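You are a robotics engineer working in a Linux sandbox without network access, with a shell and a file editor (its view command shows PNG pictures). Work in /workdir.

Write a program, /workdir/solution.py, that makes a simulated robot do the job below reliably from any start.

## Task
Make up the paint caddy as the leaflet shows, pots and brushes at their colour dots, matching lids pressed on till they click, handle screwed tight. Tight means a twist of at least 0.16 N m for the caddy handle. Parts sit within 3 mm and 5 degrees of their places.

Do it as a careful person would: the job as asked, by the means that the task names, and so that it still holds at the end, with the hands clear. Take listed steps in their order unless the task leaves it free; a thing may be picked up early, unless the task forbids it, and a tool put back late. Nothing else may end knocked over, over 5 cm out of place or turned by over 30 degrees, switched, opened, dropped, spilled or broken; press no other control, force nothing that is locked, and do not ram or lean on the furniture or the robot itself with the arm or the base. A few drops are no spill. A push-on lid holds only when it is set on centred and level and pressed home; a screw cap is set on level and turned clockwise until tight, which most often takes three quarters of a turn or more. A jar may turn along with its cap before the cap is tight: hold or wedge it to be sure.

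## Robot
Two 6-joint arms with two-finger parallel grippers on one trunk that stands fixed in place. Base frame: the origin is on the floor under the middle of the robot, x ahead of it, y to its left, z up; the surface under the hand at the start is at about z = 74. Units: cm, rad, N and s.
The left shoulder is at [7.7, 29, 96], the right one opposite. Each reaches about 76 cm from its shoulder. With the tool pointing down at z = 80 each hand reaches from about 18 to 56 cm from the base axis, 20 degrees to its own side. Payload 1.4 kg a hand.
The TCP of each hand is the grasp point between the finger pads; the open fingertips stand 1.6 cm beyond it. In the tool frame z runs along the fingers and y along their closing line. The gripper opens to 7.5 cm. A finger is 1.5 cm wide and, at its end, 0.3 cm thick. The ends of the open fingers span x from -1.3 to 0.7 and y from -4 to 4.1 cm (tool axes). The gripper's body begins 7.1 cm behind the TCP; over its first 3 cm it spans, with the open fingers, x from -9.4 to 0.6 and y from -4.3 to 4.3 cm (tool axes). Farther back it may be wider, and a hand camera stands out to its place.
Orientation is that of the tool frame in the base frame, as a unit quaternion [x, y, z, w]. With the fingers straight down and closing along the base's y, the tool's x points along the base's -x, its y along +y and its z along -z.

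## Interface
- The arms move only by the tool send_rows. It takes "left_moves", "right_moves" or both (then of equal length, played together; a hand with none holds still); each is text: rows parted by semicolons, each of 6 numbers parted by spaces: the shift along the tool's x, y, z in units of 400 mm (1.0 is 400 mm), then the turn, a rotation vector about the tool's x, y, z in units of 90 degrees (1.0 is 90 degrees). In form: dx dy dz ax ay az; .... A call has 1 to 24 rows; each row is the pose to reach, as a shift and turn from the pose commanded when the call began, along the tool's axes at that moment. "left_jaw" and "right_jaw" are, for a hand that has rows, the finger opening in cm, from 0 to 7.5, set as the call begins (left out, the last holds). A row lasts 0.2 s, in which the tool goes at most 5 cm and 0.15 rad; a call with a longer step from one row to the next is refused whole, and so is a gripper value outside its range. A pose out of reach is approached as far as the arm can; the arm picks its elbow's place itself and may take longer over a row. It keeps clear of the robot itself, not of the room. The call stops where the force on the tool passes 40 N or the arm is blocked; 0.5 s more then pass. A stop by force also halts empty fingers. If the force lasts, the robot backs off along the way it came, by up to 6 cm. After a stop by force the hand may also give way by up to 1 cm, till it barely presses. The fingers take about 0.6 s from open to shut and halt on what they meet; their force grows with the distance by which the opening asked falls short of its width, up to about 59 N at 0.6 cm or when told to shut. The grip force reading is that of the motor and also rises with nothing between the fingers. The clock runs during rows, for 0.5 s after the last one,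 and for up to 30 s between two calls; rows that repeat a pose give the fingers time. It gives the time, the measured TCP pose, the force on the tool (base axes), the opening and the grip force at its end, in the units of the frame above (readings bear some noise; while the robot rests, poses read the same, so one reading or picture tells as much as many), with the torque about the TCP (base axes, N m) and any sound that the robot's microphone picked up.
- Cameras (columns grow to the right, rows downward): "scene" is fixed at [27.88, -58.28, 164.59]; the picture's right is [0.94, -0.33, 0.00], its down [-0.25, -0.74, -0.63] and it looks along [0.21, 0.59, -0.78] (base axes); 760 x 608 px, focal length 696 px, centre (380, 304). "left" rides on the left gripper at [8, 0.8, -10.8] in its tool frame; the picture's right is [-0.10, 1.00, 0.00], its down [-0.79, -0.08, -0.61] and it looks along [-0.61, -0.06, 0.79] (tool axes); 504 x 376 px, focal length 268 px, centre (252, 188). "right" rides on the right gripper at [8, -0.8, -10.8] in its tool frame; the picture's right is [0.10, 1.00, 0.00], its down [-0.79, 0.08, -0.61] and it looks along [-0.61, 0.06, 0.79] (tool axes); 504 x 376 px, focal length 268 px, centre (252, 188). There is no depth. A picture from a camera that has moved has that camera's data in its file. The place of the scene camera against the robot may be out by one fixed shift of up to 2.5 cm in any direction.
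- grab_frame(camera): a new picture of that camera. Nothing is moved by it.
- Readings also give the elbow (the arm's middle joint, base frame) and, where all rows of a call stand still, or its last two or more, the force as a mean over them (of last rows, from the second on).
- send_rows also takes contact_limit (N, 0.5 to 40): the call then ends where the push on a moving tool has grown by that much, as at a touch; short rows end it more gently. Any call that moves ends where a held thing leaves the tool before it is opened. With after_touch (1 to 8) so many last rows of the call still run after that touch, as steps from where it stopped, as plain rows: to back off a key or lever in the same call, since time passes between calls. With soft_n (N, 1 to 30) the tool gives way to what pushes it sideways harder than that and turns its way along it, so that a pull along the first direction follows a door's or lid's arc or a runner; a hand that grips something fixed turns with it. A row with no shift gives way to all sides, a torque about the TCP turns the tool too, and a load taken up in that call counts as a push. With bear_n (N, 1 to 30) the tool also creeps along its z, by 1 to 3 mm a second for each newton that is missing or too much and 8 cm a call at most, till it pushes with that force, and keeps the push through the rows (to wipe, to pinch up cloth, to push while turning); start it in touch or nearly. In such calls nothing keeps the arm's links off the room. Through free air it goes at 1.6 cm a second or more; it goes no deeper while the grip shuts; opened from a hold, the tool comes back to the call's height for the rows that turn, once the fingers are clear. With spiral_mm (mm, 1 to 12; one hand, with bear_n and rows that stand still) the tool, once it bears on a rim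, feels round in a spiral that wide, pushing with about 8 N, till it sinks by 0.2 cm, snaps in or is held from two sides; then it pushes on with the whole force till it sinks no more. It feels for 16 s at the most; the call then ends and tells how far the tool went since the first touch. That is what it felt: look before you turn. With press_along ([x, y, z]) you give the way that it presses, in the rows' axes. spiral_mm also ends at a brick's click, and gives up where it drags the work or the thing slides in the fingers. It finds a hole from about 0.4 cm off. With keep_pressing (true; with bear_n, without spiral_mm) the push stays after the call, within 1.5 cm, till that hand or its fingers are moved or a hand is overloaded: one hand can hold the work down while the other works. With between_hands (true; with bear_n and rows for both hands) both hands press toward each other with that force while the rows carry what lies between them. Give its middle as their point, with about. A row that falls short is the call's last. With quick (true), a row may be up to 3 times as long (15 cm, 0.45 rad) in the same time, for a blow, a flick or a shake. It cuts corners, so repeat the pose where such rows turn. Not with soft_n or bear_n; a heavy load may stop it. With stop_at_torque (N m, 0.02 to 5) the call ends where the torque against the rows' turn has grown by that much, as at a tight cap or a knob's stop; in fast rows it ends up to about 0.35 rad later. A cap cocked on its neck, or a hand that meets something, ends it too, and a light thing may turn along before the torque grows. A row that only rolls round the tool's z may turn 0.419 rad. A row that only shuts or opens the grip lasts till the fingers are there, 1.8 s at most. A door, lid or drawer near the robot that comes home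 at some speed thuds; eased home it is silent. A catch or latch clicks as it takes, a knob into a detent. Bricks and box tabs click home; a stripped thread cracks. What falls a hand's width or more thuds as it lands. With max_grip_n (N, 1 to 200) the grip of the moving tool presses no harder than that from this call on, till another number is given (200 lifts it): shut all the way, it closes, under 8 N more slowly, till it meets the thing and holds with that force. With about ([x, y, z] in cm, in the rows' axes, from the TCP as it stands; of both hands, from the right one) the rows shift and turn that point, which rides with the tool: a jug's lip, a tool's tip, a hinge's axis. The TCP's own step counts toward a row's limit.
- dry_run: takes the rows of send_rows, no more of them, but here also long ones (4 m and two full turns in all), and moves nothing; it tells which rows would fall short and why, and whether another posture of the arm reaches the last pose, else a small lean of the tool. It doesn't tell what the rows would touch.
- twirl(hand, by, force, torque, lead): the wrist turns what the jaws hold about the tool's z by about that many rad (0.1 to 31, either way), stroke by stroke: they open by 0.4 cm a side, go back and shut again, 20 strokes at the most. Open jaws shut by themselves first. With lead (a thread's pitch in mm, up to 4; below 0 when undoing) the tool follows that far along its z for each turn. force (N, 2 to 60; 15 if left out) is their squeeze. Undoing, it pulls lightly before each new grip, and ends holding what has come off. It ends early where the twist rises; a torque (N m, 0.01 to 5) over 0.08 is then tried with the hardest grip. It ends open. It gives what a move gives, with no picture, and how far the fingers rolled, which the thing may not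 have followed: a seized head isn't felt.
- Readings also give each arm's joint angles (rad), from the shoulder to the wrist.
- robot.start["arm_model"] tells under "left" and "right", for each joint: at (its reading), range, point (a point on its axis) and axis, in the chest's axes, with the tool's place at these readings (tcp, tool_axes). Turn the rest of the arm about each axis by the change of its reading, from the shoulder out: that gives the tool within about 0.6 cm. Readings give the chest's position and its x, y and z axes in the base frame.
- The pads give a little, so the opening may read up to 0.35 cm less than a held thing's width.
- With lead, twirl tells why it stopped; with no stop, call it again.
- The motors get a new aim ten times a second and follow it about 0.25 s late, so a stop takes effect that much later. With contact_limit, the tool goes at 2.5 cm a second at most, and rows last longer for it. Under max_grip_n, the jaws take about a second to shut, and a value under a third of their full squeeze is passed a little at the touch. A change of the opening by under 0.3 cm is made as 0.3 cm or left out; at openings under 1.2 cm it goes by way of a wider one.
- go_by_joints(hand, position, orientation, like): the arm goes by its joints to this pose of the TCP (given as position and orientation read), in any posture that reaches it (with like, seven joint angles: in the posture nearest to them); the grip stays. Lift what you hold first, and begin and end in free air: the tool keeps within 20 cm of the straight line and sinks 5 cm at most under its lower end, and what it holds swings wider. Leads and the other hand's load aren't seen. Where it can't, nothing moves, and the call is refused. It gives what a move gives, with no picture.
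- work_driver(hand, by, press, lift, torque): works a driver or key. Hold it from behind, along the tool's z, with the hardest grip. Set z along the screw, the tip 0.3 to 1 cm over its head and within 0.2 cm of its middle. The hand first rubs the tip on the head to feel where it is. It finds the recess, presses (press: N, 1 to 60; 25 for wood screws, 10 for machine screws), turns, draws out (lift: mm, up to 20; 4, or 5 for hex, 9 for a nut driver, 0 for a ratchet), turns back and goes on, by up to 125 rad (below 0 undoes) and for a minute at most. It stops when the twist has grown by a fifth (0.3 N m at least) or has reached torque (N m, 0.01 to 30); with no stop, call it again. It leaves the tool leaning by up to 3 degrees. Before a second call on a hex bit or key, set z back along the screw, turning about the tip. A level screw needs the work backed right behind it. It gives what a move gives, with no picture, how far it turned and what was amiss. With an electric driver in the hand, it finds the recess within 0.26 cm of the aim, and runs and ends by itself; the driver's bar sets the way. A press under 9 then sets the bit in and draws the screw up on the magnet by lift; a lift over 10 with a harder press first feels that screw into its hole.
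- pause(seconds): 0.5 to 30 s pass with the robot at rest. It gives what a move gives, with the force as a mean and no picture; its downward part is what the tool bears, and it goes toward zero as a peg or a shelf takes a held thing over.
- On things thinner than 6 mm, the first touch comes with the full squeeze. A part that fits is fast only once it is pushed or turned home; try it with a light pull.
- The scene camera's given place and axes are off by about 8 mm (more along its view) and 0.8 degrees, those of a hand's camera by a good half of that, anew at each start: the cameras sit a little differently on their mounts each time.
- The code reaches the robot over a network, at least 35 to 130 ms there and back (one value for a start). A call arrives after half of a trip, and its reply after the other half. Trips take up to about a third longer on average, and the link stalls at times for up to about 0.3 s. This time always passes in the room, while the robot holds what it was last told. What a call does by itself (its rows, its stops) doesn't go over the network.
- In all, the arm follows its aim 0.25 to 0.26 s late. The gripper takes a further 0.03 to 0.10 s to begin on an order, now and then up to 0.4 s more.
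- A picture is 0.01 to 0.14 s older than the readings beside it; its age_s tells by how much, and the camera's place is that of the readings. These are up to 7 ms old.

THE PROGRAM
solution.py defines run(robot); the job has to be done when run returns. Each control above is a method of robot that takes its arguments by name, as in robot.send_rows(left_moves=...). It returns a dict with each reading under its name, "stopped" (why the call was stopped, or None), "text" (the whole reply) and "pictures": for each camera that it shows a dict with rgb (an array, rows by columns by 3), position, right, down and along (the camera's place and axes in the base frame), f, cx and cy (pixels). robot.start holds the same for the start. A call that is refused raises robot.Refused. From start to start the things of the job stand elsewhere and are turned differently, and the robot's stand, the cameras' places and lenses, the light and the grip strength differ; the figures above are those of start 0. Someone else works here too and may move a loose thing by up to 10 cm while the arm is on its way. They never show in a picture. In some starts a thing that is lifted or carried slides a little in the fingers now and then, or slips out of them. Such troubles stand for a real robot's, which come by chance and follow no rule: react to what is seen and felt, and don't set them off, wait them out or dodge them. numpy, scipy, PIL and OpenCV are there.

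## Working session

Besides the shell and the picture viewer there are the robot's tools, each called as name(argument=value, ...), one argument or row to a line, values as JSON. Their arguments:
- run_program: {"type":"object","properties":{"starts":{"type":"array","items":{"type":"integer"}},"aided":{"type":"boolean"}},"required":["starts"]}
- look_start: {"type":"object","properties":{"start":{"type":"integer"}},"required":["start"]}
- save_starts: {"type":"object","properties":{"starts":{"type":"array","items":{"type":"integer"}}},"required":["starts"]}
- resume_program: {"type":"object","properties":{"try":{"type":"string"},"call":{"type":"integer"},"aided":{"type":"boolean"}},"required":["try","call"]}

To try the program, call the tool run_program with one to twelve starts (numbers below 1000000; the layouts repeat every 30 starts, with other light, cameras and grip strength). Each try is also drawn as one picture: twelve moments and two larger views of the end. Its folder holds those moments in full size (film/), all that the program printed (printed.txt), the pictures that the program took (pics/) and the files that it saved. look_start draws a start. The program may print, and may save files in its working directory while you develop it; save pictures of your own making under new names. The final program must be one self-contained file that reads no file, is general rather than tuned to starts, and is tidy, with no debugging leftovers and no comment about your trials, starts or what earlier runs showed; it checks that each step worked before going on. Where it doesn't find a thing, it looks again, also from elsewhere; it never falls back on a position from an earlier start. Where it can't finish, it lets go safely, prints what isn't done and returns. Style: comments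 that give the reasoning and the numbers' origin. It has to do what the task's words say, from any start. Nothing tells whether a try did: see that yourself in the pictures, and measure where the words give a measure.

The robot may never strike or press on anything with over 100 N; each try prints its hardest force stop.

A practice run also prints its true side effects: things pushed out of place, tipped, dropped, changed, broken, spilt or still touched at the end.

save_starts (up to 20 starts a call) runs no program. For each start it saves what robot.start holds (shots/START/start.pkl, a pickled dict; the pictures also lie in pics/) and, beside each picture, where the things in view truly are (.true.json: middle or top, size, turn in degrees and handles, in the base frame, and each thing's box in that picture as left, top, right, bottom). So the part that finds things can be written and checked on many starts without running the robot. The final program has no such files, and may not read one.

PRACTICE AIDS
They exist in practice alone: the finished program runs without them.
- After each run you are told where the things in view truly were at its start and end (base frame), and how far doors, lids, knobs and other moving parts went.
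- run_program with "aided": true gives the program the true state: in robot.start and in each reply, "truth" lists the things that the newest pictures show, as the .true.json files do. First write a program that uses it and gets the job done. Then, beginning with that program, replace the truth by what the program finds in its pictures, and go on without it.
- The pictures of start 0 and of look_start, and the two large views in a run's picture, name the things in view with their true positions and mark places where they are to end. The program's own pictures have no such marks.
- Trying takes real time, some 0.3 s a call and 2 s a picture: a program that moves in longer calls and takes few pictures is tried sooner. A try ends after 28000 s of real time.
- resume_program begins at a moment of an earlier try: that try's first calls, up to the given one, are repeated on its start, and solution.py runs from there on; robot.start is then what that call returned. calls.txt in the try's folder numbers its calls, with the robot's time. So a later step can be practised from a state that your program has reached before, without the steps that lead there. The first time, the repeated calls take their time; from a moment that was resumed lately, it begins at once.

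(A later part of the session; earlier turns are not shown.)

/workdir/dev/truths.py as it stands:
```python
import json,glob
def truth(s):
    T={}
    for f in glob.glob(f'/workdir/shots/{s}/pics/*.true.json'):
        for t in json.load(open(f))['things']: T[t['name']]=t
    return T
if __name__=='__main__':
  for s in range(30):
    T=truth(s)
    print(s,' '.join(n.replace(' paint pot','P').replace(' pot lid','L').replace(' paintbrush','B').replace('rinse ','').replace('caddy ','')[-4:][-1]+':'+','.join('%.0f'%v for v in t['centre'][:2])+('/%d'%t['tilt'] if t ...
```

```bash
cd /workdir/dev; grep -n "" /workdir/runs/025_start146/out.txt | cut -c1-200 | awk 'NR>=265' | head -150; grep -n "" /workdir/runs/025_start146/calls.txt | sed -n '350,356p' | cut -c1-400
```

```text
265:  over [ 0.48  0.49 -0.18] [-1.04  0.12 -1.65]
266:  in [ 0.87  0.38 -0.14] [-1.  2.  8.]
267:  in [ 1.16  0.38 -0.23] [-1.  1.  5.]
268:  [v117 c691]  [v118 c694]  watched 2 93 97 0.52 [-0.33  0.03  0.03] [ 0.55  2.91 -0.09] [array([  5.,  26., -12.]), array([ 24.,  18., -18.])] mid [-0.1   0.72  6.8 ]
269:  over [ 0.05  0.38 -0.18] [-0.99 -0.02 -2.08]
270:  in [ 0.47  0.37 -0.13] [-2.  2.  7.]
271:  in [ 0.75  0.36 -0.26] [-2.  1.  6.]
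272:  [v119 c705]  [v120 c708]  watched 2 121 123 0.70 [-0.04  0.16 -0.02] [ 1.38  1.92 -0.39] [array([-3., 31.,  0.]), array([ 11.,  25., -11.])] mid [0.13 0.77 6.78]
273:  over [ 0.22  0.63 -0.21] [-0.97  0.01 -1.47]
274:  in [ 0.67  0.47 -0.22] [-2.  1.  7.]
275:  in [ 0.88  0.47 -0.32] [-0.  1.  6.]
276:  [v121 c719]  [v122 c722]  watched 2 110 112 0.71 [-0.04  0.02  0.14] [ 0.23  1.22 -0.12] [array([ 1., 32.,  1.]), array([ 11.,  25., -11.])] mid [0.22 0.7  6.94]
277:  over [ 0.32  0.24 -0.08] [-0.83 -0.13 -2.74]
278:  in [ 0.74  0.17 -0.08] [-3.  2.  8.]
279:  in [ 0.96  0.2  -0.16] [-1.  0.  6.]
280:the brown handle did not go into its place
281:  [v123 c734]  held 104 106 [ 0.25 -0.05 -0.4 ] [0.2 4.4 0.4]
282:  [v124 c738]  held 105 105 [-0.01  0.01 -0.07] [0.1 1.2 0.1]
283:  [v125 c742]  [v126 c745]  watched 2 109 109 0.63 [ 0.33 -0.11  0.26] [-0.96 -3.58 -0.18] [array([ 10.,  23., -14.]), array([-3., 36., -4.])] mid [0.24 0.57 6.64]
284:  over [0.47 0.25 0.05] [-1.   -0.73 -1.69]
285:  in [0.7  0.13 0.02] [-4.  2.  7.]
286:  in [ 0.93  0.13 -0.09] [-2.  0.  6.]
287:  [v127 c756]  [v128 c759]  watched 2 112 114 0.67 [-0.18  0.1  -0.16] [ 0.54  1.68 -0.08] [array([ 1., 31., -2.]), array([ 10.,  24., -14.])] mid [-0.08  0.74  6.71]
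288:  over [ 0.18  0.23 -0.19] [-0.78 -0.14 -2.12]
289:  in [ 0.49  0.13 -0.16] [-5.  3.  7.]
290:  in [ 0.71  0.16 -0.3 ] [-2.  2.  6.]
291:  [v129 c770]  [v130 c773]  watched 2 112 114 0.67 [-0.14  0.02  0.02] [0.12 1.63 0.02] [array([ 1., 31., -2.]), array([ 10.,  24., -14.])] mid [0.03 0.69 6.73]
292:  over [ 0.3   0.26 -0.21] [-0.7  -0.19 -2.05]
293:  in [ 0.59  0.21 -0.16] [-6.  2.  7.]
294:  in [ 0.84  0.27 -0.29] [-2.  1.  5.]
295:  [v131 c784]  [v132 c787]  watched 2 112 114 0.70 [-0.2   0.04  0.05] [ 0.99  2.3  -0.1 ] [array([ 1., 31., -3.]), array([ 10.,  24., -14.])] mid [-0.07  0.67  6.77]
296:  over [ 0.01  0.4  -0.18] [-0.06  0.09 -2.43]
297:  in [ 0.33  0.38 -0.16] [-4.  3.  7.]
298:  in [ 0.61  0.44 -0.25] [-2.  2.  5.]
299:  [v133 c798]  [v134 c801]  watched 2 112 115 0.68 [-0.08  0.1   0.02] [0.68 1.52 0.1 ] [array([ 1., 31., -2.]), array([ 10.,  24., -14.])] mid [0.02 0.73 6.73]
300:  over [ 0.06  0.31 -0.18] [-0.17 -0.17 -1.62]
301:  in [ 0.43  0.31 -0.06] [-5.  2.  7.]
302:  in [ 0.71  0.29 -0.24] [-2.  1.  5.]
303:  [v135 c812]  [v136 c815]  watched 2 111 113 0.70 [-0.12  0.09  0.01] [0.5  1.97 0.09] [array([ 1., 31., -3.]), array([ 10.,  24., -14.])] mid [-0.02  0.75  6.75]
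304:the way is out of reach
305:  [v137 c820]  held 99 99 [ 0.12 -0.08 -0.27] [-0.   2.7  0.2]
306:  [v138 c827]  held 97 99 [-0.07 -0.02  0.11] [ 0.2 -0.4 -0.1]
307:  down [-0.63  0.24  0.04]
308:brown handle plan 8.1 left 4.1 100 10 2 (array([27., 24., 75.]), array([ 0.5 , -0.86,  0.06]))
309:  [v139 c836]  confirm 0.70 [-0.05 -0.07  0.4 ] [-0.55  3.    0.62]
310:  at [-0.59  0.39 -0.42] gap 3.05 40.4
311:  [v140 c845]  held 102 103 [0.16 0.06 0.34] [ 0.2 -3.2  0.8]
312:  [v141 c848]  held 103 103 [ 0.02  0.01 -0.03] [-0.3  0.1 -0. ]
313:  down [-0.67  0.36  0.14]
314:brown handle plan 4.3 left 4.1 55 300 1 None
315:  [v142 c857]  confirm 0.78 [ 0.03  0.07 -0.06] [ 0.94 -0.16  1.15]
316:  at [-0.16  0.12 -0.2 ] gap 3.08 39.9
317:  [v143 c866]  held 126 126 [ 0.26 -0.03 -0.09] [ 0.3 -0.7 -0.1]
318:  [v144 c870]  held 123 124 [ 0.02  0.01 -0.02] [0.3 0.2 0. ]
319:  [v145 c874]  [v146 c877]  watched 2 119 119 0.68 [ 0.05 -0.14  0.17] [-0.6  -1.45 -0.43] [array([  5.,  26., -12.]), array([25., 17., -5.])] mid [0.02 0.21 7.78]
320:  over [0.3  0.32 0.03] [-1.53 -0.11 -0.55]
321:  in [0.8  0.05 0.02] [-1.  0.  8.]
322:  in [ 1.06  0.01 -0.07] [0. 1. 7.]
323:  [v147 c888]  [v148 c891]  watched 2 119 119 0.65 [-0.48  0.24 -0.05] [2.11 5.22 0.04] [array([ 2., 29., -9.]), array([18., 23., -8.])] mid [-0.26  0.68  6.88]
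324:  over [ 0.17  0.26 -0.03] [-1.93  0.14 -1.31]
325:  in [ 0.74  0.07 -0.12] [-2.  1.  7.]
326:  in [ 1.17  0.04 -0.26] [-1.  0.  6.]
327:  [v149 c902]  [v150 c905]  watched 2 105 105 0.50 [-0.2   0.13  0.19] [ 2.9   6.64 -0.08] [array([  4.,  26., -12.]), array([ 24.,  18., -17.])] mid [-0.35  0.99  6.65]
328:  over [-0.4   0.81 -1.27] [-1.51  1.94 -1.57]
329:  in [-0.    0.83 -1.38] [-0.  1.  6.]
330:  in [ 0.45  0.79 -1.39] [-2.  1.  3.]
331:  [v151 c915]  [v152 c918]  watched 2 78 82 0.45 [-0.56  0.43  0.08] [3.63 7.5  0.1 ] [array([  3.,  34., -11.]), array([ 16.,  23., -20.])] mid [0.12 1.04 5.34]
332:  foot [-0.99  1.1  -1.25]
333:  [v153 c922]  [v154 c925]  watched 2 93 97 0.41 [-0.12 -0.17 -0.05] [-0.42  0.69 -0.11] [array([  4.,  26., -12.]), array([ 24.,  18., -18.])] mid [-0.32  1.04  5.99]
334:  over [-0.68  0.9  -0.31] [-0.82  1.13 -3.01]
335:  in [-0.34  0.86 -1.42] [-2.  2.  5.]
336:  in [-0.13  0.82 -1.44] [-1.  2.  4.]
337:  [v155 c935]  [v156 c938]  watched 2 82 86 0.31 [-0.25  0.16  0.26] [ 1.73  4.76 -0.07] [array([  4.,  26., -12.]), array([ 22.,  17., -20.])] mid [-0.08  0.98  5.47]
338:  foot [-0.89  0.89 -1.16]
339:  [v157 c942]  [v158 c945]  watched 2 101 106 0.61 [-0.03  0.09 -0.24] [ 0.22  0.39 -0.06] [array([ 11.,  25., -11.]), array([-3., 36., -5.])] mid [-0.03  1.23  6.04]
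340:  over [-0.43  1.14 -0.25] [-0.58  0.97 -1.97]
341:  in [-0.25  0.98 -1.45] [-2.  2.  5.]
342:  in [-0.04  0.98 -1.48] [-2.  2.  4.]
343:  [v159 c955]  [v160 c958]  watched 2 80 84 0.40 [-0.34  0.11  0.22] [ 1.56  5.27 -0.3 ] [array([  6.,  26., -11.]), array([ 21.,  17., -20.])] mid [-0.04  1.05  5.39]
344:  foot [-0.91  0.94 -1.23]
345:  [v161 c962]  [v162 c965]  watched 2 102 106 0.64 [-0.06  0.02 -0.16] [-0.06  0.34 -0.18] [array([ 1., 32.,  1.]), array([ 11.,  25., -11.])] mid [0.06 1.22 6.48]
346:  over [ 0.12  1.19 -0.77] [1.03 1.35 3.32]
347:  in [ 0.03  1.34 -1.42] [-1.  2.  6.]
348:  in [ 0.21  1.26 -1.47] [-1.  1.  3.]
349:  [v163 c975]  [v164 c978]  watched 2 100 106 0.47 [-0.01  0.15  0.1 ] [ 1.14  1.85 -0.09] [array([ 10.,  24., -14.]), array([ 1., 37., -3.])] mid [0.59 1.19 5.29]
350:  foot [-0.05  1.44 -1.36]
351:the brown handle did not go into its place
352:  [v165 c983]  held 101 101 [ 0.33 -0.2  -0.33] [-0.   3.1  0. ]
353:  [v166 c987]  held 99 100 [-0.01 -0.   -0.03] [ 0.1  0.5 -0. ]
354:  [v167 c991]  watched 1 59 59 0.59 [0.28 0.17 0.19] [-0.84 -3.11 -0.02] [array([ 5., 29., -8.])] mid [0.38 0.98 7.07]
355:  over [0.63 0.32 0.06] [-0.94  0.39  1.38]
356:  in [0.89 0.13 0.06] [-2.  3.  7.]
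357:  in [ 0.97  0.1  -0.04] [-2.  2.  6.]
358:  [v168 c1002]  watched 1 60 60 0.59 [-0.11  0.06 -0.13] [-0.55  1.16 -0.06] [array([ 5., 28., -8.])] mid [0.11 0.56 6.76]
359:  over [ 0.3   0.36 -0.15] [-1.5   0.09  1.26]
360:  in [ 0.67  0.32 -0.06] [-5.  4.  8.]
361:  in [ 0.83  0.25 -0.19] [-3.  1.  5.]
362:  [v169 c1013]  watched 1 59 59 0.59 [-0.15  0.02 -0.06] [-0.32  1.92  0.09] [array([ 5., 28., -9.])] mid [-0.1   0.55  6.73]
363:  over [ 0.68 -0.36 -0.23] [-1.8  -0.08 -2.69]
364:  in [ 0.85 -0.09 -0.09] [-4.  3.  7.]
365:  in [ 1.04 -0.16 -0.23] [-2.  2.  4.]
366:  [v170 c1024]  watched 1 59 59 0.61 [-0.13  0.1  -0.04] [-0.29  1.85 -0.02] [array([ 5., 29., -9.])] mid [0.08 0.9  6.64]
367:  over [ 0.07  0.7  -0.24] [-0.77  0.6   1.45]
368:  in [ 0.46  0.39 -0.17] [-5.  4.  8.]
369:the way is out of reach
370:  [v171 c1035]  held 43 101 [-0.31 -0.03  0.24] [ 0.3 -0.8  3.8]
371:  [v172 c1039]  held 50 99 [-0.06 -0.01 -0.14] [0.2 1.1 3.3]
372:  [v173 c1043]  [v174 c1046]  watched 2 98 98 0.62 [-0.08 -0.39 -0.17] [-4.64 -2.67  0.22] [array([-2., 31.,  0.]), array([ 12.,  27., -18.])] mid [-0.12  0.12  6.73]
373:  over [ 0.42 -0.09 -0.08] [-1.32 -0.05 -1.62]
374:  in [ 0.61 -0.1   0.02] [-5.  4.  7.]
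375:  in [ 0.74 -0.14 -0.06] [-1.  1.  8.]
376:  [v175 c1057]  [v176 c1060]  watched 2 93 95 0.62 [-0.1  -0.05 -0.05] [-1.16  1.02  0.47] [array([-2., 31.,  1.]), array([ 12.,  28., -18.])] mid [-0.07  0.5   6.74]
377:  over [ 0.35  0.05 -0.1 ] [-0.62  0.98  0.83]
378:the way is out of reach
379:  [v177 c1070]  held 89 95 [ 0.04 -0.03 -0.18] [ 0.1  2.2 -0.1]
380:  [v178 c1077]  held 93 95 [-0.03 -0.02  0.06] [ 0.2 -0.5 -0.1]
381:  down [-0.04  0.27  0.03]
382:brown handle plan 7.7 left 4.1 95 0 2 (array([27., 24., 75.]), array([ 0.5 , -0.86,  0.06]))
383:  [v179 c1086]  confirm 0.75 [0.4  0.25 0.41] [-0.91  3.85 -0.07]
384:  at [-0.05  0.04 -0.81] gap 3.0 41.0
385:  [v180 c1094]  held 102 103 [-0.02 -0.05  0.32] [ 0.1 -2.3 -0.4]
386:  [v181 c1097]  held 99 101 [-0.02  0.    0.01] [-0.1  0.1 -0. ]
387:  down [-0.69  0.43  0.09]
388:brown handle plan 4.4 left 4.1 60 300 1 None
389:  [v182 c1106]  confirm 0.76 [-0.09 -0.07 -0.14] [-0.89  0.81  0.71]
390:  at [-0.16  0.13 -0.24] gap 3.0 40.3
391:  [v183 c1115]  held 121 121 [ 0.29  0.01 -0.14] [0.1 0.5 0.3]
392:  [v184 c1119]  held 118 120 [ 0.07  0.01 -0.08] [0.2 1.1 0.1]
393:  [v185 c1123]  [v186 c1126]  watched 2 124 124 0.68 [ 0.   -0.22  0.21] [-0.82 -2.26 -0.39] [array([  5.,  26., -12.]), array([25., 17., -5.])] mid [0.08 0.23 7.83]
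394:  over [0.37 0.31 0.04] [-2.09 -0.39 -0.63]
395:  in [0.81 0.1  0.06] [-2.  2.  7.]
396:  in [ 1.08  0.17 -0.01] [-1.  0.  6.]
397:  [v187 c1137]  [v188 c1140]  watched 2 102 105 0.51 [-0.22  0.05  0.01] [ 0.64  2.49 -0.19] [array([  5.,  26., -12.]), array([ 24.,  18., -18.])] mid [0.   0.67 6.9 ]
398:  over [-0.05  0.06  0.13] [-1.77  0.2  -1.25]
399:  in [ 0.62 -0.14 -0.07] [-3.  1.  8.]
400:  in [ 0.72 -0.13 -0.83] [-6.  2.  8.]
401:  [v189 c1150]  [v190 c1153]  watched 2 114 122 0.60 [-0.25  0.78 -0.26] [1.   2.03 0.09] [array([-2., 32., -3.]), array([  9.,  26., -12.])] mid [0.34 0.55 5.56]
402:  foot [ 0.01  0.54 -1.09]
403:  range [ 62.5 -65. ]
404:  turn 65.0 [0 0 0 0]
405:  turn 190.0 [0.03 0.05 0.03 0.  ]
406:  turn 315.0 [0.01 0.03 0.04 0.  ]
407:  turn 440.0 [0.03 0.02 0.04 0.  ]
408:  turn 565.0 [0.01 0.01 0.01 0.02]
409:  turn 690.0 [0.05 0.02 0.03 0.02]
410:  turn 815.0 [0.02 0.07 0.05 0.04]
411:  turn 940.0 [0.02 0.03 0.02 0.01]
412:  turn 1065.0 [0.06 0.06 0.06 0.  ]
413:  turn 1190.0 [0.02 0.01 0.06 0.03]
414:  turn 1315.0 [-0.01  0.05  0.03  0.05]
350:350 582.5 s pause
351:351 582.5 s grab_frame
352:352 584.7 s send_rows
353:353 586.4 s send_rows
354:354 588.2 s send_rows
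355:355 590.0 s send_rows
356:356 591.2 s send_rows
```

```bash
cd /workdir/dev; cat src/50_plan.py src/55_grasp.py; cat calls.py
```

```text
# ---------------------------------------------------------------- keeping clear

class Box:
    def __init__(self, p, R, low, high, ground=False):
        self.p, self.R, self.half = p + R @ (np.add(low, high) / 2), R, np.subtract(high, low) / 2
        self.size, self.ground = norm(self.half), ground

    def distance(self, P):
        d = np.abs((P - self.p) @ self.R) - self.half
        return length(np.maximum(d, 0)) + np.minimum(np.maximum(np.maximum(d[..., 0], d[..., 1]), d[..., 2]), 0)

    def hulls(self):
        return [self.p + (np.array(list(itertools.product((-1, 1), repeat=3))) * self.half) @ self.R.T]


class Ball:
    def __init__(self, p, size):
        self.p, self.size = p, size

    def distance(self, P):
        return length(P - self.p) - self.size


def hand_balls(arm, gap, load=True):
    """The hand and what it holds as balls (x, y, z, radius) in tool axes."""
    camera = arm.mount[0] - arm.mount[1][:, 2] * 1.3
    balls = [np.c_[finger(side, gap), np.zeros(len(FINGER))] for side in (-1, 1)] + [np.c_[PALM, np.zeros(len(PALM))]]
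    balls.append([(-4.4, 0, -11, 3.3), (-4.4, 0, -15, 3.3), (-4.4, 0, -18, 3.5), (*camera, 1.7), (5, 0, -12.4, 1), (2, 0, -12.4, 1)])
    if load and arm.load:
        balls.append(arm.load.balls(*arm.load.held))
    return np.vstack(balls)


def hand_hulls(arm):
    """The fingers, the body and the camera of a hand as convex bodies."""
    p, R = arm.pose()
    body = [(x, y, z) for x in (0.6, -9.4) for y in (-4.3, 4.3) for z in (-4.7, -19)]
    camera = [(x, y, z) for x in (0, 10) for y in (-2.6, 2.6) for z in (-9.5, -14)]
    return [p + np.array(part) @ R.T for part in (finger(-1, arm.gap), finger(1, arm.gap), body, camera)]


ARM_RADII = np.array([3.6, 3.6, 5, 6, 4.5, 4.5, 4.5])
# The robot's own shelf. The robot refuses commands that come within 1.6 cm of it, and a command leads the hand by 1 cm.
SHELF = Box(np.zeros(3), np.eye(3), (-20, -45, 60), (15 + 2.4, 45, 91 + 2.4))


def arm_middles(axes, points):
    """Middles of balls of ARM_RADII round wrist, elbow and forearm; the wrist's motor stands out 9 cm along its axis."""
    elbow, hinge, wrist, out = points[..., 2, :], points[..., 3, :], points[..., 4, :], -axes[..., 4, :]
    return np.stack([wrist + 3 * out, wrist + 7 * out, hinge] + [elbow + t * (hinge - elbow) for t in (0, 0.25, 0.5, 0.75)], -2)


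def clearance(arm, q, balls, obstacles, reaching=0.0):
    """The least distance (cm) of hand and arm from the obstacles, for each row of readings q.

    When `reaching` for something, the fingertips count as that much farther from the ground than they are.
    """
    def middles(axes, points, p, R):
        return np.concatenate([p[..., None, :] + balls[:, :3] @ np.swapaxes(R, -1, -2), arm_middles(axes, points)], -2)
    q = np.nan_to_num(q)
    P, radii = middles(*arm.chain(q)), np.r_[balls[:, 3], ARM_RADII]
    grace = np.r_[reaching * (balls[:, 2] > -2), 0 * ARM_RADII]
    least = np.minimum((P[..., 2] - radii + grace).min(-1) - TABLE, 6)
    least = np.minimum(least, (SHELF.distance(middles(*arm.kin.chain(q))) - radii).min(-1))  # it goes by its readings
    low, high = np.transpose([(P[..., i].min(), P[..., i].max()) for i in range(3)])
    for obstacle in obstacles:
        if norm(obstacle.p - np.clip(obstacle.p, low, high)) < obstacle.size + 9:
            least = np.minimum(least, (obstacle.distance(P) - radii + grace * getattr(obstacle, 'ground', 0)).min(-1))
    return least


def between(a, b, count):
    return a[..., None, :] + (b - a)[..., None, :] * (np.arange(1, count + 1) / count)[:, None]


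def route(arm, goal, obstacles, gap, wanted=2.0):
    """Readings from the present posture to `goal`: straight in joint space where that is clear, else by two via points."""
    balls = hand_balls(arm, gap)
    start = arm.q
    ends = clearance(arm, np.array([start, goal]), balls, obstacles)

    def shortfall(corners):
        # Near its ends the way can't be clearer than they are; from there the room asked for grows with the distance.
        path = np.concatenate([between(a, b, count) for a, b, count in corners], -2)
        tcp = arm.pose(path)[0]
        asked = wanted
        for end, room in zip((start, goal), ends):
            asked = np.minimum(asked, room - 0.2 + 0.25 * norm(tcp - arm.pose(end)[0], axis=-1))
        return np.maximum(asked - clearance(arm, path, balls, obstacles), 0).max(-1)

    def rows(a, b):
        return between(a, b, int(max(norm(arm.pose(a)[0] - arm.pose(b)[0]) / 3, np.abs(b - a).max() / 0.11)) + 1)

    if shortfall([(start, goal, 2 * len(rows(start, goal)))]) <= 0:
        return rows(start, goal)
    random = np.random.default_rng(0)
    best = (np.inf,)
    for wide in (0.4, 0.8, 1.3, 2):
        vias = []
        for end, other in ((start, goal), (goal, start)):
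            p, R = arm.pose(end + (other - end) * random.uniform(0, 0.4, (40, 1)) * random.integers(0, 2, (40, 1)))
            back = unit(np.r_[(arm.kin.base - arm.pose(end)[0])[:2], 0])
            p = p + wide * (random.uniform(2, 14, (40, 1)) * UP + random.uniform(0, 8, (40, 1)) * back + random.normal(0, 1.5, (40, 3)))
            vias.append(arm.readings_for(p, R))
        a, b = (via[(arm.kin.margin(vias[0]) > 0.03) & (arm.kin.margin(vias[1]) > 0.03)] for via in vias)
        if len(a):
            short = shortfall([(start + 0 * a, a, 6), (a, b, 14), (b, goal + 0 * b, 6)])
            cost = 20 * short + norm(a - start, axis=1) + norm(b - a, axis=1) + norm(goal - b, axis=1)
            i = cost.argmin()
            if cost[i] < best[0]:
                best = cost[i], short[i], a[i], b[i]
            if best[1] <= 0:
                break
    if len(best) == 1 or best[1] > 0.6 * wanted:
        raise Trouble('no clear way for the %s arm' % arm.side)
    _, _, a, b = best
    return np.vstack([rows(start, a), rows(a, b), rows(b, goal)])


# ---------------------------------------------------------------- choosing grasps

# All things are round, so a grasp is just how far the fingers lean from the thing's axis (0: from its top, 90: from
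# its side); from which side they come (the azimuth) is free, at picking and again at placing.
LEANS = np.arange(-60, 241, 5)
AZIMUTHS = np.arange(0, 360, 10)
Grip = collections.namedtuple('Grip', 'pad height width force lean lift')
# The thing's axis passes through the point `pad` (tool axes) at `height` over its middle. Then its width (cm), the
# squeeze (N), the lean that suits it best and how far it is lifted at first (cm).
GRIPS = {
    'pot': Grip((0.1, 0, 0.8), 0.7, 3.6, 35, 20, 5),
    'lid': Grip((0.3, 0, 1.25), 0.03, 4.0, 30, 20, 4),
    'beaker': Grip((0.1, 0, 0.7), 1.9, 5.0, 40, 30, 5),
    'brush': Grip((0.1, 0, 0.7), 0.0, 0.9, 50, 65, 6),
    'handle': Grip((0.1, 0, 0.7), 4.1, 3.1, 45, 40, 4),
}
# Holds nearer the foot, only for bringing a long thing within reach of its proper grip.
SPARE_GRIPS = {'handle': [GRIPS['handle']._replace(height=0.0, width=1.4), GRIPS['handle']._replace(height=-4.2, width=1.8)],
               'brush': [GRIPS['brush']._replace(height=-5.0)]}
OPENING = 1.6  # how much wider than the thing the fingers come down


def in_hand(grip, lean):
    """A thing's middle and axes in tool axes, for any array of leans."""
    R = np.swapaxes(aim(0, lean), -1, -2)
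    return grip.pad - grip.height * R[..., 2], R


def fits_hand(thing, grip, lean):
    """Whether the thing stays clear of the palm and, beside that, of the camera."""
    x, _, z, _ = thing.balls(*in_hand(grip, lean)).T
    return np.all((z > -4.3) | (x > 2) & (z > -7))


def way_out(R):
    """The direction in which the open hand comes and goes: half up, half along the fingers."""
    return unit(UP - R[..., 2])


def postures(arm, grip, p, R, held, obstacles, tilt=0, spare=1):
    """The cost of holding a thing at p and R, for each way `held` in the hand and each azimuth; infinite where it can't be.

    It also has to be possible to come and go, to lift the thing, and to lean it toward the hand by `tilt` degrees.
    Plans keep some room to `spare`, since the thing never lies in the fingers quite as planned.
    With `obstacles` None, only the joints' ranges count.
    """
    spun, back = R @ rot('z', rad(AZIMUTHS)), np.swapaxes(held[1], -1, -2)[:, None]
    axes, tilted = spun @ back, spun @ rot('y', -rad(tilt)) @ back
    tcp = p - apply(axes, held[0][:, None])
    leaning = p + 0.5 * UP - apply(tilted, held[0][:, None])
    # Not from below, and closing about level.
    possible = (axes[..., 2, 2] < 0.25 - 0.15 * spare) & (np.abs(axes[..., 2, 1]) < 0.7 - 0.15 * spare)
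    tcp, axes, leaning, tilted = tcp[possible], axes[possible], leaning[possible], tilted[possible]
    q = arm.readings_for(np.stack([tcp, tcp + 2 * way_out(axes), tcp + 5 * way_out(axes), tcp + grip.lift * UP, leaning]),
                         np.stack([axes] * 4 + [tilted]))
    margin = arm.kin.margin(q).min(0)
    room, good = np.full(len(tcp), 6.0), margin > 0.02 + 0.03 * spare
    if good.any() and obstacles is not None:
        room[good] = clearance(arm, q[:, good], hand_balls(arm, grip.width + OPENING, False), obstacles, 1.1).min(0)
    cost = np.full(possible.shape, np.inf)
    # The arm's model is best near the middle of the wrist's range, and a level closing line slips least.
    cost[possible] = np.where(good & (room > 0.5 * spare - 0.1), 3 * np.maximum(1 - margin / 0.2, 0) ** 2 + 4 * np.maximum(1 - room / 1.4, 0) ** 2
                              + (q[0, :, 4] / 0.9) ** 2 + (q[0, :, 5] / 2) ** 2 + (axes[:, 2, 1] / 0.4) ** 2, np.inf)
    return cost


Hop = collections.namedtuple('Hop', 'arm grip lean azimuth rest cost')  # `rest` is None if the thing goes straight to its place
REGRASP = 3.0  # the cost of setting a thing down on the way
TILTS = {'pot': 10, 'beaker': 10, 'lid': 8}  # degrees by which these lean as they are put in or on


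def cheapest(cost, places, aside):
    """The total and the stops of the best way from stop 0 to stop 1 in four hops at most, given the cost of holding the
    thing at each stop in each manner. A hop keeps its manner. With `aside` the direct hop is ruled out."""
    steps = np.array([(row + cost).min(1) for row in cost]) + REGRASP + 0.02 * norm(places[:, None] - places, axis=-1)
    steps[:, 0] = np.inf
    steps[0, 1] += np.inf if aside else 0
    left, ways = steps[:, 1], [[stop, 1] for stop in range(len(cost))]
    for _ in range(3):
        total = steps + left
        ways = [[stop] + ways[then] if total[stop, then] < left[stop] else ways[stop] for stop, then in enumerate(total.argmin(1))]
        left = np.minimum(left, total.min(1))
    return left[0], ways[0]


def plan(arms, thing, grips, goal, obstacles, rests, failures=0, aside=False):
    """The first hop of the cheapest way to the pose `goal`, or None; rests() gives the poses where it may be set down.

    After failures the costs are shuffled a little, so that another way is tried. With `aside` it must go to a rest first.
    """
    groups = [(arm, grip, [lean for lean in LEANS if fits_hand(thing, grip, lean)]) for grip in grips for arm in arms]
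    manners = [(arm, grip, lean) for arm, grip, leans in groups for lean in leans]

    def costs(stop, obstacles, tilt=0):
        return np.concatenate([postures(arm, grip, *stop, in_hand(grip, np.array(leans)), obstacles, tilt) for arm, grip, leans in groups])
    stops = [(thing.p, thing.R), goal]
    first = costs(stops[0], obstacles)
    first += np.random.default_rng(failures).uniform(0, min(failures, 3), first.shape)
    # The last hop has to be exact, so it takes the proper grip, near its best lean.
    liking = [((lean - grip.lean) / 30) ** 2 if grip is GRIPS[thing.kind] else np.inf for _, grip, lean in manners]
    cost = np.array([first.min(1), costs(goal, obstacles, TILTS.get(thing.kind, 0)).min(1) + liking])
    total, way = cheapest(cost, np.array([thing.p, goal[0]]), aside)
    if total > 2 * REGRASP + 1.5 and np.isfinite(cost.min(1)).all():
        stops += rests()
        # Clearances take long to work out, so that is done only for the rests that lie on the best way so far.
        cost, unchecked = np.vstack([cost] + [costs(stop, None).min(1) for stop in stops[2:]]), set(range(2, len(stops)))
        while True:
            total, way = cheapest(cost, np.array([p for p, _ in stops]), aside)
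            if not np.isfinite(total) or not unchecked.intersection(way):
                break
            for stop in unchecked.intersection(way):
                cost[stop] = costs(stops[stop], obstacles).min(1)
            unchecked -= set(way)
    if not np.isfinite(total):
        return None
    manner = (cost[0] + cost[way[1]]).argmin()
    hop = Hop(*manners[manner], AZIMUTHS[first[manner].argmin()], None if way[1] == 1 else stops[way[1]], total)
    if DEBUG: print(thing.name, 'plan %.1f' % total, hop.arm.side, hop.grip.height, hop.lean, hop.azimuth, len(way) - 1, hop.rest and (hop.rest[0].round(0), hop.rest[1][:, 2]))
    return hop
from env import *
L,b,V=kept(sys.argv[1]); side=sys.argv[2]; a=b.arms[side]
for i in range(int(sys.argv[3]),int(sys.argv[4])):
    l=L['log'][i]; r=l['r']
    if 'left_position' in r:
        a.read(r); p,R=a.pose(a.q); kw=l['kw']; mv=[k for k in kw if 'moves' in k]
        last=np.array([float(x) for x in kw[mv[0]].split(';')[-1].split()])*[40,40,40,90,90,90] if mv else ''
        print(i,l['call'][:4],mv and mv[0][0],mv and kw[mv[0]].count(';')+1,last,b.caddy.local(p),deg(a.q).round(0),'m%.2f'%a.kin.margin(a.q),np.round(r[side+'_force']),r[side+'_finger_gap'],(r['stopped'] or '')[:60],'REACH' if 'out of reach' in r['text'] else '')
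```

```bash
cd /workdir/dev; python calls.py 025_start146 left 641 682 | cut -c1-250; python calls.py 025_start146 right 347 366 | cut -c1-250; cat env.py | head -60
```

```text
641 send l 24 [-17.26  -3.93 -20.83 -24.39 -57.04 -52.27] [ 3.29  3.77 13.42] [-18.  25. 101.  -0.  -8.  17.] m0.58 [ 8. -2.  0.] 3.02  
642 send l 15 [  2.5   -7.61  -0.73   5.29 -14.02 -17.14] [-0.28 -2.49 12.19] [-23.  21. 124. -37.  -4.  -1.] m0.79 [0. 1. 3.] 3.02  
643 paus [] []  [-0.29 -2.5  12.17] [-23.  21. 124. -37.  -4.  -1.] m0.79 [0. 0. 4.] 3.02  
645 send l 6 [-0.52  0.12 -0.03 -0.1  -2.17  1.37] [-0.21 -2.51 12.44] [-23.  21. 125. -40.  -4.  -1.] m0.80 [-0.  1.  3.] 3.02  
646 send r 22 [ 18.66  44.69  11.37 -29.98 -32.5  -64.61] [-0.24 -2.57 12.35] [-23.  21. 125. -40.  -4.  -1.] m0.80 [-1.  0.  2.] 3.05  
647 paus [] []  [-0.25 -2.57 12.34] [-23.  21. 125. -40.  -4.  -1.] m0.80 [-1.  0.  3.] 3.05  
649 send r 18 [ -7.64  -9.38   1.27 -25.89  11.93 -32.97] [-0.3  -2.57 12.26] [-23.  21. 126. -40.  -4.  -1.] m0.80 [-1.  0.  3.] 3.05  
650 paus [] []  [-0.3  -2.57 12.24] [-23.  21. 126. -40.  -4.  -1.] m0.80 [-2.  1.  2.] 3.05  
652 send l 6 [ 2.12 -0.04  1.07 -0.32  5.94  1.32] [ 0.22 -2.8  11.01] [-24.  24. 123. -37.  -5.  -1.] m0.78 [-5.  3.  2.] 3.05  
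653 send l 6 [-0.09 -0.41  0.02  2.7  -0.52 -0.81] [ 0.25 -2.78 11.02] [-23.  24. 123. -37.  -4.  -1.] m0.78 [-6.  2.  2.] 3.05  
654 send l 6 [ 0.04 -0.06 -0.    0.83  0.1  -0.1 ] [ 0.24 -2.86 11.01] [-23.  24. 123. -37.  -3.  -1.] m0.78 [-4.  2.  3.] 3.05  
655 send l 6 [ 0.01 -0.02  0.    0.51  0.01 -0.07] [ 0.24 -2.87 11.01] [-23.  24. 123. -37.  -2.  -1.] m0.78 [-6.  2.  3.] 3.05  
656 send l 6 [ 0.02 -0.01 -0.    0.35  0.04 -0.05] [ 0.21 -2.96 11.  ] [-23.  24. 123. -37.  -2.  -1.] m0.78 [-5.  2.  2.] 3.05  
657 send l 4 [ 1.97  0.48 -0.07 -3.63  0.92  0.08] [ 0.36 -3.17 10.89] [-23.  24. 123. -39.  -3.  -1.] m0.78 [-2.  0.  6.] 3.02  
658 send l 4 [ 0.48 -0.   -0.12  0.04  1.41  0.12] [ 0.58 -3.19 10.83] [-23.  25. 123. -41.  -4.  -1.] m0.78 [-0.  0.  6.] 3.02  
659 send l 7 [-6.07  0.13 -1.4  -0.82 -5.18  0.47] [-0.12 -2.63 11.33] [-24.  22. 122. -34.  -4.  -1.] m0.77 [-0.  1. -5.] 3.02  
660 send r 15 [-3.4  12.68 -4.52 19.3  -2.9  48.65] [-0.15 -2.63 11.33] [-24.  22. 122. -34.  -4.  -1.] m0.77 [ 0.  0. -4.] 3.02  
661 paus [] []  [-0.16 -2.64 11.33] [-24.  22. 122. -34.  -4.  -1.] m0.77 [-0.  0. -4.] 3.02  
663 send r 15 [ -5.64  -9.34   9.25 -19.28   2.94 -48.52] [-0.17 -2.65 11.36] [-24.  22. 122. -33.  -4.  -0.] m0.77 [ 1.  0. -4.] 3.02  
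664 paus [] []  [-0.15 -2.67 11.38] [-24.  22. 122. -33.  -4.  -0.] m0.77 [ 0.  1. -4.] 3.02  
666 send l 6 [ 4.05 -0.15  0.61 -0.32 -2.36  0.3 ] [ 0.15 -2.78 10.95] [-24.  24. 126. -45.  -5.  -0.] m0.74 [0. 1. 6.] 3.02  
667 send l 6 [ 0.56 -0.56  0.02  3.19  1.97 -0.66] [ 0.17 -2.74 10.94] [-23.  24. 126. -45.  -4.  -0.] m0.74 [-2.  0.  4.] 3.02  
668 send l 6 [-0.01 -0.12  0.01  1.15 -0.02 -0.11] [ 0.16 -2.8  10.94] [-23.  24. 126. -45.  -3.   0.] m0.74 [-1.  1.  4.] 3.02  
669 send l 6 [-0.03  0.01  0.01  0.45 -0.06 -0.07] [ 0.19 -2.79 10.95] [-23.  24. 126. -45.  -3.  -0.] m0.74 [-2.  2.  5.] 3.02  
670 send l 6 [ 0.02  0.02 -0.    0.41  0.06 -0.07] [ 0.18 -2.73 10.93] [-23.  24. 126. -45.  -2.  -0.] m0.74 [0. 1. 4.] 3.02  
671 send l 4 [ 1.04  0.54  0.04 -4.23 -0.51  0.1 ] [ 0.25 -2.91 10.84] [-24.  25. 127. -48.  -4.   0.] m0.70 [-1.  1.  7.] 3.02  
672 send l 4 [ 0.43 -0.01 -0.03  0.06  1.34  0.12] [ 0.38 -2.99 10.83] [-24.  26. 127. -50.  -4.  -0.] m0.67 [-1.  0.  4.] 3.0  
673 send l 7 [-6.3   0.2  -0.91 -1.05 -5.39  0.38] [-0.11 -2.51 11.28] [-24.  23. 126. -43.  -5.   0.] m0.78 [ 0.  0. -4.] 3.0  
674 send r 15 [-4.07 12.72 -4.91 19.18 -2.9  48.4 ] [-0.13 -2.52 11.29] [-24.  23. 126. -43.  -5.   0.] m0.79 [ 1.  1. -5.] 3.0  
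675 paus [] []  [-0.11 -2.54 11.31] [-24.  23. 126. -43.  -5.   0.] m0.79 [ 0.  1. -4.] 3.0  
677 send r 15 [ -5.63  -9.36   9.23 -19.3    2.91 -48.54] [-0.09 -2.58 11.42] [-24.  23. 126. -43.  -5.   0.] m0.79 [ 1.  1. -5.] 3.0  
678 paus [] []  [-0.07 -2.59 11.44] [-24.  23. 126. -43.  -5.   0.] m0.79 [ 0.  1. -4.] 3.0  
680 send l 7 [ 4.42 -0.14  0.35 -0.18 -0.58  0.21] [ 0.27 -2.76 10.9 ] [-24.  26. 128. -52.  -5.   0.] m0.62 [-0.  0.  4.] 3.0  
681 send l 6 [ 0.54 -0.66  0.05  3.82  1.79 -0.49] [ 0.26 -2.78 10.88] [-24.  26. 128. -52.  -4.   0.] m0.62 [-2.  1.  4.] 3.0  
347 send l 20 [  7.02  28.29 -33.52 -20.73  44.93 -40.08] [-25.57 -58.98  23.28] [-34.   7.  88.  80.  -1.   0.] m0.15 [-1. -0. -0.] 0.0  
348 send r 23 [  3.67  16.94  20.75 -12.98 -41.02 -27.01] [-17.97 -43.61   1.93] [  1.   6. 158. -30.   3.   4.] m0.29 [ 4. -1. -3.] 6.64  
349 paus [] []  [-17.96 -43.6    1.93] [  1.   6. 158. -30.   3.   4.] m0.29 [ 5. -1. -4.] 6.64  
351 send r 7 [ 1.57 -0.    4.13 -0.05  0.88 -1.88] [-16.57 -43.63  -1.44] [  1.  20. 156. -41.   3.   4.] m0.33 [-4. -2.  4.] 5.64  
352 send r 6 [ 0.66  0.59  1.36 -1.89 -0.01 -0.03] [-16.5  -43.51  -2.7 ] [  1.  24. 155. -43.   3.   4.] m0.35 [-10.  -1.  14.] 5.64  
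353 send r 6 [-0.28 -0.07 -0.33  0.35 -0.35  0.44] [-16.49 -43.52  -2.66] [  1.  24. 155. -43.   3.   4.] m0.35 [-8.  0. 11.] 5.64  
354 send r 6 [-0.09 -0.02 -0.01  0.09 -0.19  0.01] [-16.48 -43.52  -2.66] [  1.  24. 155. -43.   3.   4.] m0.35 [-7. -1. 10.] 5.64  
355 send r 3 [ 1.81 -0.48 -0.13  1.02  2.97  0.61] [-16.54 -43.73  -2.74] [  1.  24. 156. -44.   3.   4.] m0.34 [-9.  2. 16.] 5.62  
356 send r 1 [0. 0. 0. 0. 0. 0.] [-16.49 -43.73  -2.68] [  1.  24. 156. -44.   3.   4.] m0.34 [-3.  0.  5.] 4.78 stopped in row 1 (right hand): the force on the tool passed  
357 go_b [] []  [-16.49 -43.72  -2.65] [  1.  24. 156. -44.   3.   4.] m0.34 [-2.  0. -2.] 4.75  
358 paus [] []  [-16.49 -43.73  -2.64] [  1.  24. 156. -44.   4.   4.] m0.34 [ 1.  1. -4.] 4.72  
359 paus [] []  [-16.49 -43.73  -2.64] [  1.  24. 156. -44.   4.   4.] m0.34 [ 1. -0. -4.] 4.72  
360 send r 1 [-0.09  0.03  0.26  0.01 -0.46 -0.07] [-16.49 -43.68  -2.65] [  1.  24. 156. -44.   4.   4.] m0.34 [-0. -1.  1.] 4.72  
361 send r 7 [-3.11  0.07 -2.36 -0.06 -0.85  0.05] [-16.31 -43.68   0.56] [  1.  13. 155. -33.   4.   4.] m0.35 [-1.  0. -5.] 4.72  
362 send r 7 [ 1.53  0.36 -2.45  7.56  0.73  7.46] [-17.82 -43.09   1.87] [  6.   7. 157. -28.  14.  15.] m0.31 [ 4. -2. -5.] 6.62  
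363 paus [] []  [-17.83 -43.09   1.87] [  6.   7. 157. -28.  14.  15.] m0.31 [ 4. -2. -4.] 6.62  
365 send r 7 [ 0.29  0.45  4.33 -1.85 -1.37 -0.61] [-16.41 -43.41  -1.38] [  5.  20. 155. -39.  13.  14.] m0.35 [-3.  1.  3.] 5.62  
import sys,glob,pickle,time,json
for f in sorted(glob.glob('/workdir/dev/src/[1-8]*.py')): exec(compile(open(f).read(),f,'exec'))
from truths import truth
np.set_printoptions(precision=2,suppress=True,linewidth=200)
DEBUG=0
class Rb:
    def __init__(s,st): s.start=st
def mkview(d):
    v=View.__new__(View); v.__dict__.update(d); 
    if v.rgb.ndim<3: v.rgb=cv2.imdecode(v.rgb,-1); v.hidden=cv2.imdecode(v.hidden,-1)
    v.rgb=v.rgb.astype(np.float32); return v
def loadrun(d):
    L=pickle.load(open(d+'/log.pkl','rb')); b=Bench(Rb(L['start']))
    b.caddy=Caddy(L['caddy'][0][:2],rotvec(L['caddy'][1])[2])
    for s,a in b.arms.items():
        A=L['arms'][s]; a.errors=A['errors']; a.sightings=A['sightings']; a.finger_fit=Fit(*A['ff']) if A['ff'] else None
    return L,b
ORG=np.array([54.7,29.4,DECK])
def survey(d):
    st=int(d.split('start')[1]); T=truth(st); L,b=loadrun(d); X=pickle.load(open(d+'/re.pkl','rb'))
    for s,a in b.arms.items(): a.errors=X['arms'][s]['errors']; a.sightings=X['arms'][s]['sightings']
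    off=T['orange paintbrush']['centre'][1]
    for t in T.values(): t['p']=b.caddy.p+b.caddy.R@(np.array(t['centre'])-ORG-[0,off,0])
    T={n.replace('paint pot','pot').replace('pot lid','lid').replace('paintbrush','brush').replace('rinse','grey').replace('caddy','brown'):t for n,t in T.items()}
    V=[]
    for s,vd in X['V']: v=mkview(vd); v.arm=b.arms[s]; V.append(v)
    return b,V,T
RUNS=sorted(glob.glob('/workdir/runs/009*')+glob.glob('/workdir/runs/010*'))
def kept(d):
    L,b=loadrun(d if '/' in d else glob.glob('/workdir/runs/'+d)[0]); V=[]
    for s,vd in L['views']: v=mkview(vd); v.arm=b.arms[s]; V.append(v)
    b.finder=Finder(b.caddy,V[:24])
    return L,b,V
def draw(v,outl=(),k=1,box=None):
    im=v.rgb.clip(0,255).astype(np.uint8); x0,y0,x1,y1=box or (0,0,im.shape[1],im.shape[0])
    M=np.array([[1/k,0,x0-.5+.5/k],[0,1/k,y0-.5+.5/k]])
    im=cv2.warpAffine(im,M,(int((x1-x0)*k),int((y1-y0)*k)),flags=cv2.INTER_CUBIC|cv2.WARP_INVERSE_MAP)
    for P in outl:
        uv=v.project(P); sh=v.shows(uv)
        for (x,y),s in zip((uv-[x0,y0]+.5)*k-.5,sh): cv2.circle(im,(int(round(x)),int(round(y))),1 if k>1 else 0,(255,0,255) if s else (0,255,255),-1)
    return im
def sheet(ims,n=4,name='m'):
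    ims=list(ims)
    while len(ims)%n: ims.append(0*ims[0])
    cv2.imwrite('/workdir/v/%s.png'%name,np.vstack([np.hstack(ims[i:i+n]) for i in range(0,len(ims),n)])[...,::-1])
def tname(n): return tuple(n.replace('paint pot','pot').replace('pot lid','lid').replace('paintbrush','brush').replace('rinse','grey').replace('caddy','brown').split()[::-1])
def truthat(L,b,call=None):
    T={}
    for r in [L['start']]+[l['r'] for l in L['log'][:call]]:
        for t in r.get('truth') or []:
            if 'block' not in t['name']: T[tname(t['name'])]=dict(t)
    off=[t for t in L['start']['truth'] if t['name']=='orange paintbrush'][0]['centre'][1]
    for t in T.values(): t['p']=b.caddy.p+b.caddy.R@(np.array(t['centre'])-ORG-[0,off,0])
    return T
```

```bash
cd /workdir/dev; cat log.py aid.py expH.py expJ.py; ls; grep -n "def finger" -B12 -A14 src/*.py | cut -c1-220
```

```text
import pickle, time
class Logged:
    def __init__(s,robot): s.r=robot; s.start=robot.start; s.Refused=robot.Refused; s.log=[]; s.note=None
    def __getattr__(s,name):
        def f(**kw):
            r=getattr(s.r,name)(**kw)
            q={k:v for k,v in r.items() if k!='pictures'}; q['pictures']={c:{a:b for a,b in p.items() if a!='rgb'} for c,p in r['pictures'].items()}
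            s.log.append(dict(call=name,kw=kw,r=q,note=s.note,t=time.time())); return r
        return f
    def save(s,**kw): pickle.dump(dict(start=s.start,log=s.log,**kw),open('log.pkl','wb'))

ORG=np.array([54.7,29.4,DECK])
def tname(n): return tuple(n.replace('paint pot','pot').replace('pot lid','lid').replace('paintbrush','brush').replace('rinse','grey').replace('caddy','brown').split()[::-1])
def tell(b,th):
    robot=b.robot; tr=[t for t in robot.log[-1]['r'].get('truth') or [] if tname(t['name'])==(th.kind,th.colour)]
    if not tr: return
    off=[t for t in robot.start['truth'] if t['name']=='orange paintbrush'][0]['centre'][1]; t=tr[0]
    print('    TRUE',np.array(t['centre'])-ORG-[0,off,0]-np.r_[th.home,0],'tilt',t['tilt'],'yaw',t['yaw'],t['foot_top_z'])
def keep(b,robot):
    robot.save(caddy=b.caddy.mat,arms={s:dict(errors=a.errors,sightings=a.sightings,mount=a.mount,ff=tuple(a.finger_fit or ()),trail=a.trail) for s,a in b.arms.items()},views=getattr(b,'kept',[]))
_look=Bench.look
def look_(self,arm,rough=False):
    v=_look(self,arm,rough); K=self.__dict__.setdefault('kept',[])
    K.append((arm.side,dict(rgb=cv2.imencode('.png',v.rgb.astype(np.uint8))[1],hidden=cv2.imencode('.png',v.hidden)[1],p=v.p,R=v.R,f=v.f,centre=v.centre,gap=v.gap,tool=v.tool,state=v.state,call=len(self.robot.log),cad=v.caddy and (v.caddy.p,v.caddy.R),
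        load=arm.load and (arm.load.kind,arm.load.colour,arm.load.held),things={k:(t.p,t.R,t.lost,t.placed) for k,t in self.things.items()})))
    if self.surveyed: print('  [v%d c%d]'%(len(K)-1,len(self.robot.log)),end='')
    return v
Bench.look=look_
import os,contextlib,traceback
START=int(os.getcwd().split('start')[-1]) if 'start' in os.getcwd() else 0
def run(robot):
    np.set_printoptions(precision=2,suppress=True,linewidth=200)
    with open('out.txt','w',buffering=1) as f, contextlib.redirect_stdout(f), contextlib.redirect_stderr(f):
        robot=Logged(robot); b=Job(robot)
        try: main(b)
        except Exception: traceback.print_exc()
        finally: keep(b,robot)
DEBUG=1
def main(b):
    b.work(); b.finish()
DEBUG=1
RNG=np.random.default_rng(START); DROPS=[0]; SEEN=set()
_travel=Bench.travel
def travel_(self,arm,goal,jaw=None):
    th=arm.load
    if th and th.name not in SEEN and DROPS[0]<4:
        SEEN.add(th.name)
        if RNG.random()<{'pot':.2,'lid':.2,'brush':.3}.get(th.kind,.45):
            DROPS[0]+=1; path=route(arm,goal,self.obstacles(arm),arm.gap); k=int(RNG.random()**1.3*len(path))
            if k: arm.move(path[:k])
            print('INJECT drop',th.name,self.caddy.local(arm.load_pose()[0]))
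            arm.grip(arm.gap+1.2); arm.send([arm.command]*3); arm.grip(0)
            return arm.move(path[k:])
    return _travel(self,arm,goal,jaw)
Bench.travel=travel_
def main(b):
    b.work(); b.finish()
a1.py
a2.py
aid.py
armsS.pkl
base.py
build.sh
cal.pkl
calls.py
cams.pkl
e1.py
e2.py
e3.py
e4.py
e5.py
e6.py
ed.py
env.py
exp1.py
exp2.py
exp3.py
expA.py
expB.py
expC.py
expD.py
expE.py
expF.py
expG.py
expH.py
expI.py
expJ.py
feat.pkl
fits.pkl
fits.txt
fits2.pkl
fitshape.py
kin.py
load.py
log.py
mont.py
seg.sh
show.py
src
src_v1
sumy.py
sv.py
t1.py
t10.py
t11.py
t12.py
t13.py
t14.py
t15.py
t16.py
t17.py
t18.py
t19.py
t2.py
t20.py
t21.py
t22.py
t23.py
t24.py
t25.py
t26.py
t27.py
t28.py
t29.py
t3.py
t30.py
t31.py
t32.py
t33.py
t34.py
t35.py
t36.py
t37.py
t38.py
t39.py
t4.py
t40.py
t5.py
t50.py
t51.py
t52.py
t53.py
t54.py
t55.py
t56.py
t57.py
t58.py
t59.py
t6.py
t60.py
t61.py
t62.py
t63.py
t64.py
t65.py
t66.py
t67.py
t68.py
t7.py
t70.pkl
t70.py
t71.py
t72.py
t73.py
t74.py
t8.py
t9.py
truths.py
vis0.py
zoom.py
src/20_vision.py-132-    (0.7, 0, -0.4), (0.7, 0.6, -0.4), (-2.2, 0, -0.4), (-2.2, 0.6, -0.4), (-0.7, 0.65, -0.4),
src/20_vision.py-133-    (0.7, 0, -1.7), (0.7, 1.0, -1.7), (-3.1, 0, -1.3), (-3.1, 0.8, -1.3), (-1.2, 1.0, -1.5),
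src/20_vision.py-134-    (0.7, 0, -3), (0.7, 1.5, -3), (-4.9, 0, -3.1), (-4.9, 1.5, -3.1), (-2, 1.7, -3), (-4, 0, -2.2),
src/20_vision.py-135-    (0.7, 0, -4.6), (0.7, 2.8, -4.6), (-6.7, 0, -4.2), (-6.7, 2.3, -4.2), (-3, 2.8, -4.6), (-5.8, 0, -3.65),
src/20_vision.py-136-    (-9, 0, -4.7), (-9, 2.8, -4.7), (-9, 2.8, -6), (0.7, 2.8, -6), (-4, 2.8, -6), (-7.9, 0, -4.45)])
src/20_vision.py-137-# Stretches of it that stand out against the background: two ends, the side of the background, points on it.
src/20_vision.py-138-FINGER_EDGES = [((0.7, 0.298, 1.3), (0.7, 0.547, -0.1), 1, 14), ((0.7, 0.595, -0.71), (0.7, 1.271, -2.48), 1, 16),
src/20_vision.py-139-                ((-0.55, -0.012, 1.34), (-1.2, -0.006, 0.655), -1, 8), ((-1.48, -0.007, 0.365), (-2.92, 0.097, -1.115), -1, 12)]
src/20_vision.py-140-PALM = np.array([(x, y, -4.7) for x in (0.7, -1.5, -4, -6.5, -9) for y in (-1.5, 0, 1.5)]
src/20_vision.py-141-                + [(x, y, z) for x in (0.6, -2.7, -6, -9.4) for y in (-4.3, -2, 0, 2, 4.3) for z in (-6, -8.6)])
src/20_vision.py-142-
src/20_vision.py-143-
src/20_vision.py:144:def finger(side, gap, points=FINGER):
src/20_vision.py-145-    return (points + [0, gap / 2, 0]) * [1, side, 1]
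src/20_vision.py-146-
src/20_vision.py-147-
src/20_vision.py:148:def finger_outline(view, p, R):
src/20_vision.py-149-    """The edges of both fingers at the opening of that picture; the fingers are darker than what lies behind."""
src/20_vision.py-150-    points, tangents = [], []
src/20_vision.py-151-    for side in (-1, 1):
src/20_vision.py-152-        for a, b, outward, count in FINGER_EDGES[:4 if view.gap > 2.5 else 2]:
src/20_vision.py-153-            line = finger(side, view.gap, np.linspace(a, b, count))
src/20_vision.py-154-            points.append(line)
src/20_vision.py-155-            tangents.append(np.tile((line[0] - line[1]) * outward * side, (count, 1)))
src/20_vision.py-156-    P = p + np.vstack(points) @ R.T
src/20_vision.py-157-    return P, view.normals(P, np.vstack(tangents) @ R.T), np.full(P.shape, 0.577)
```

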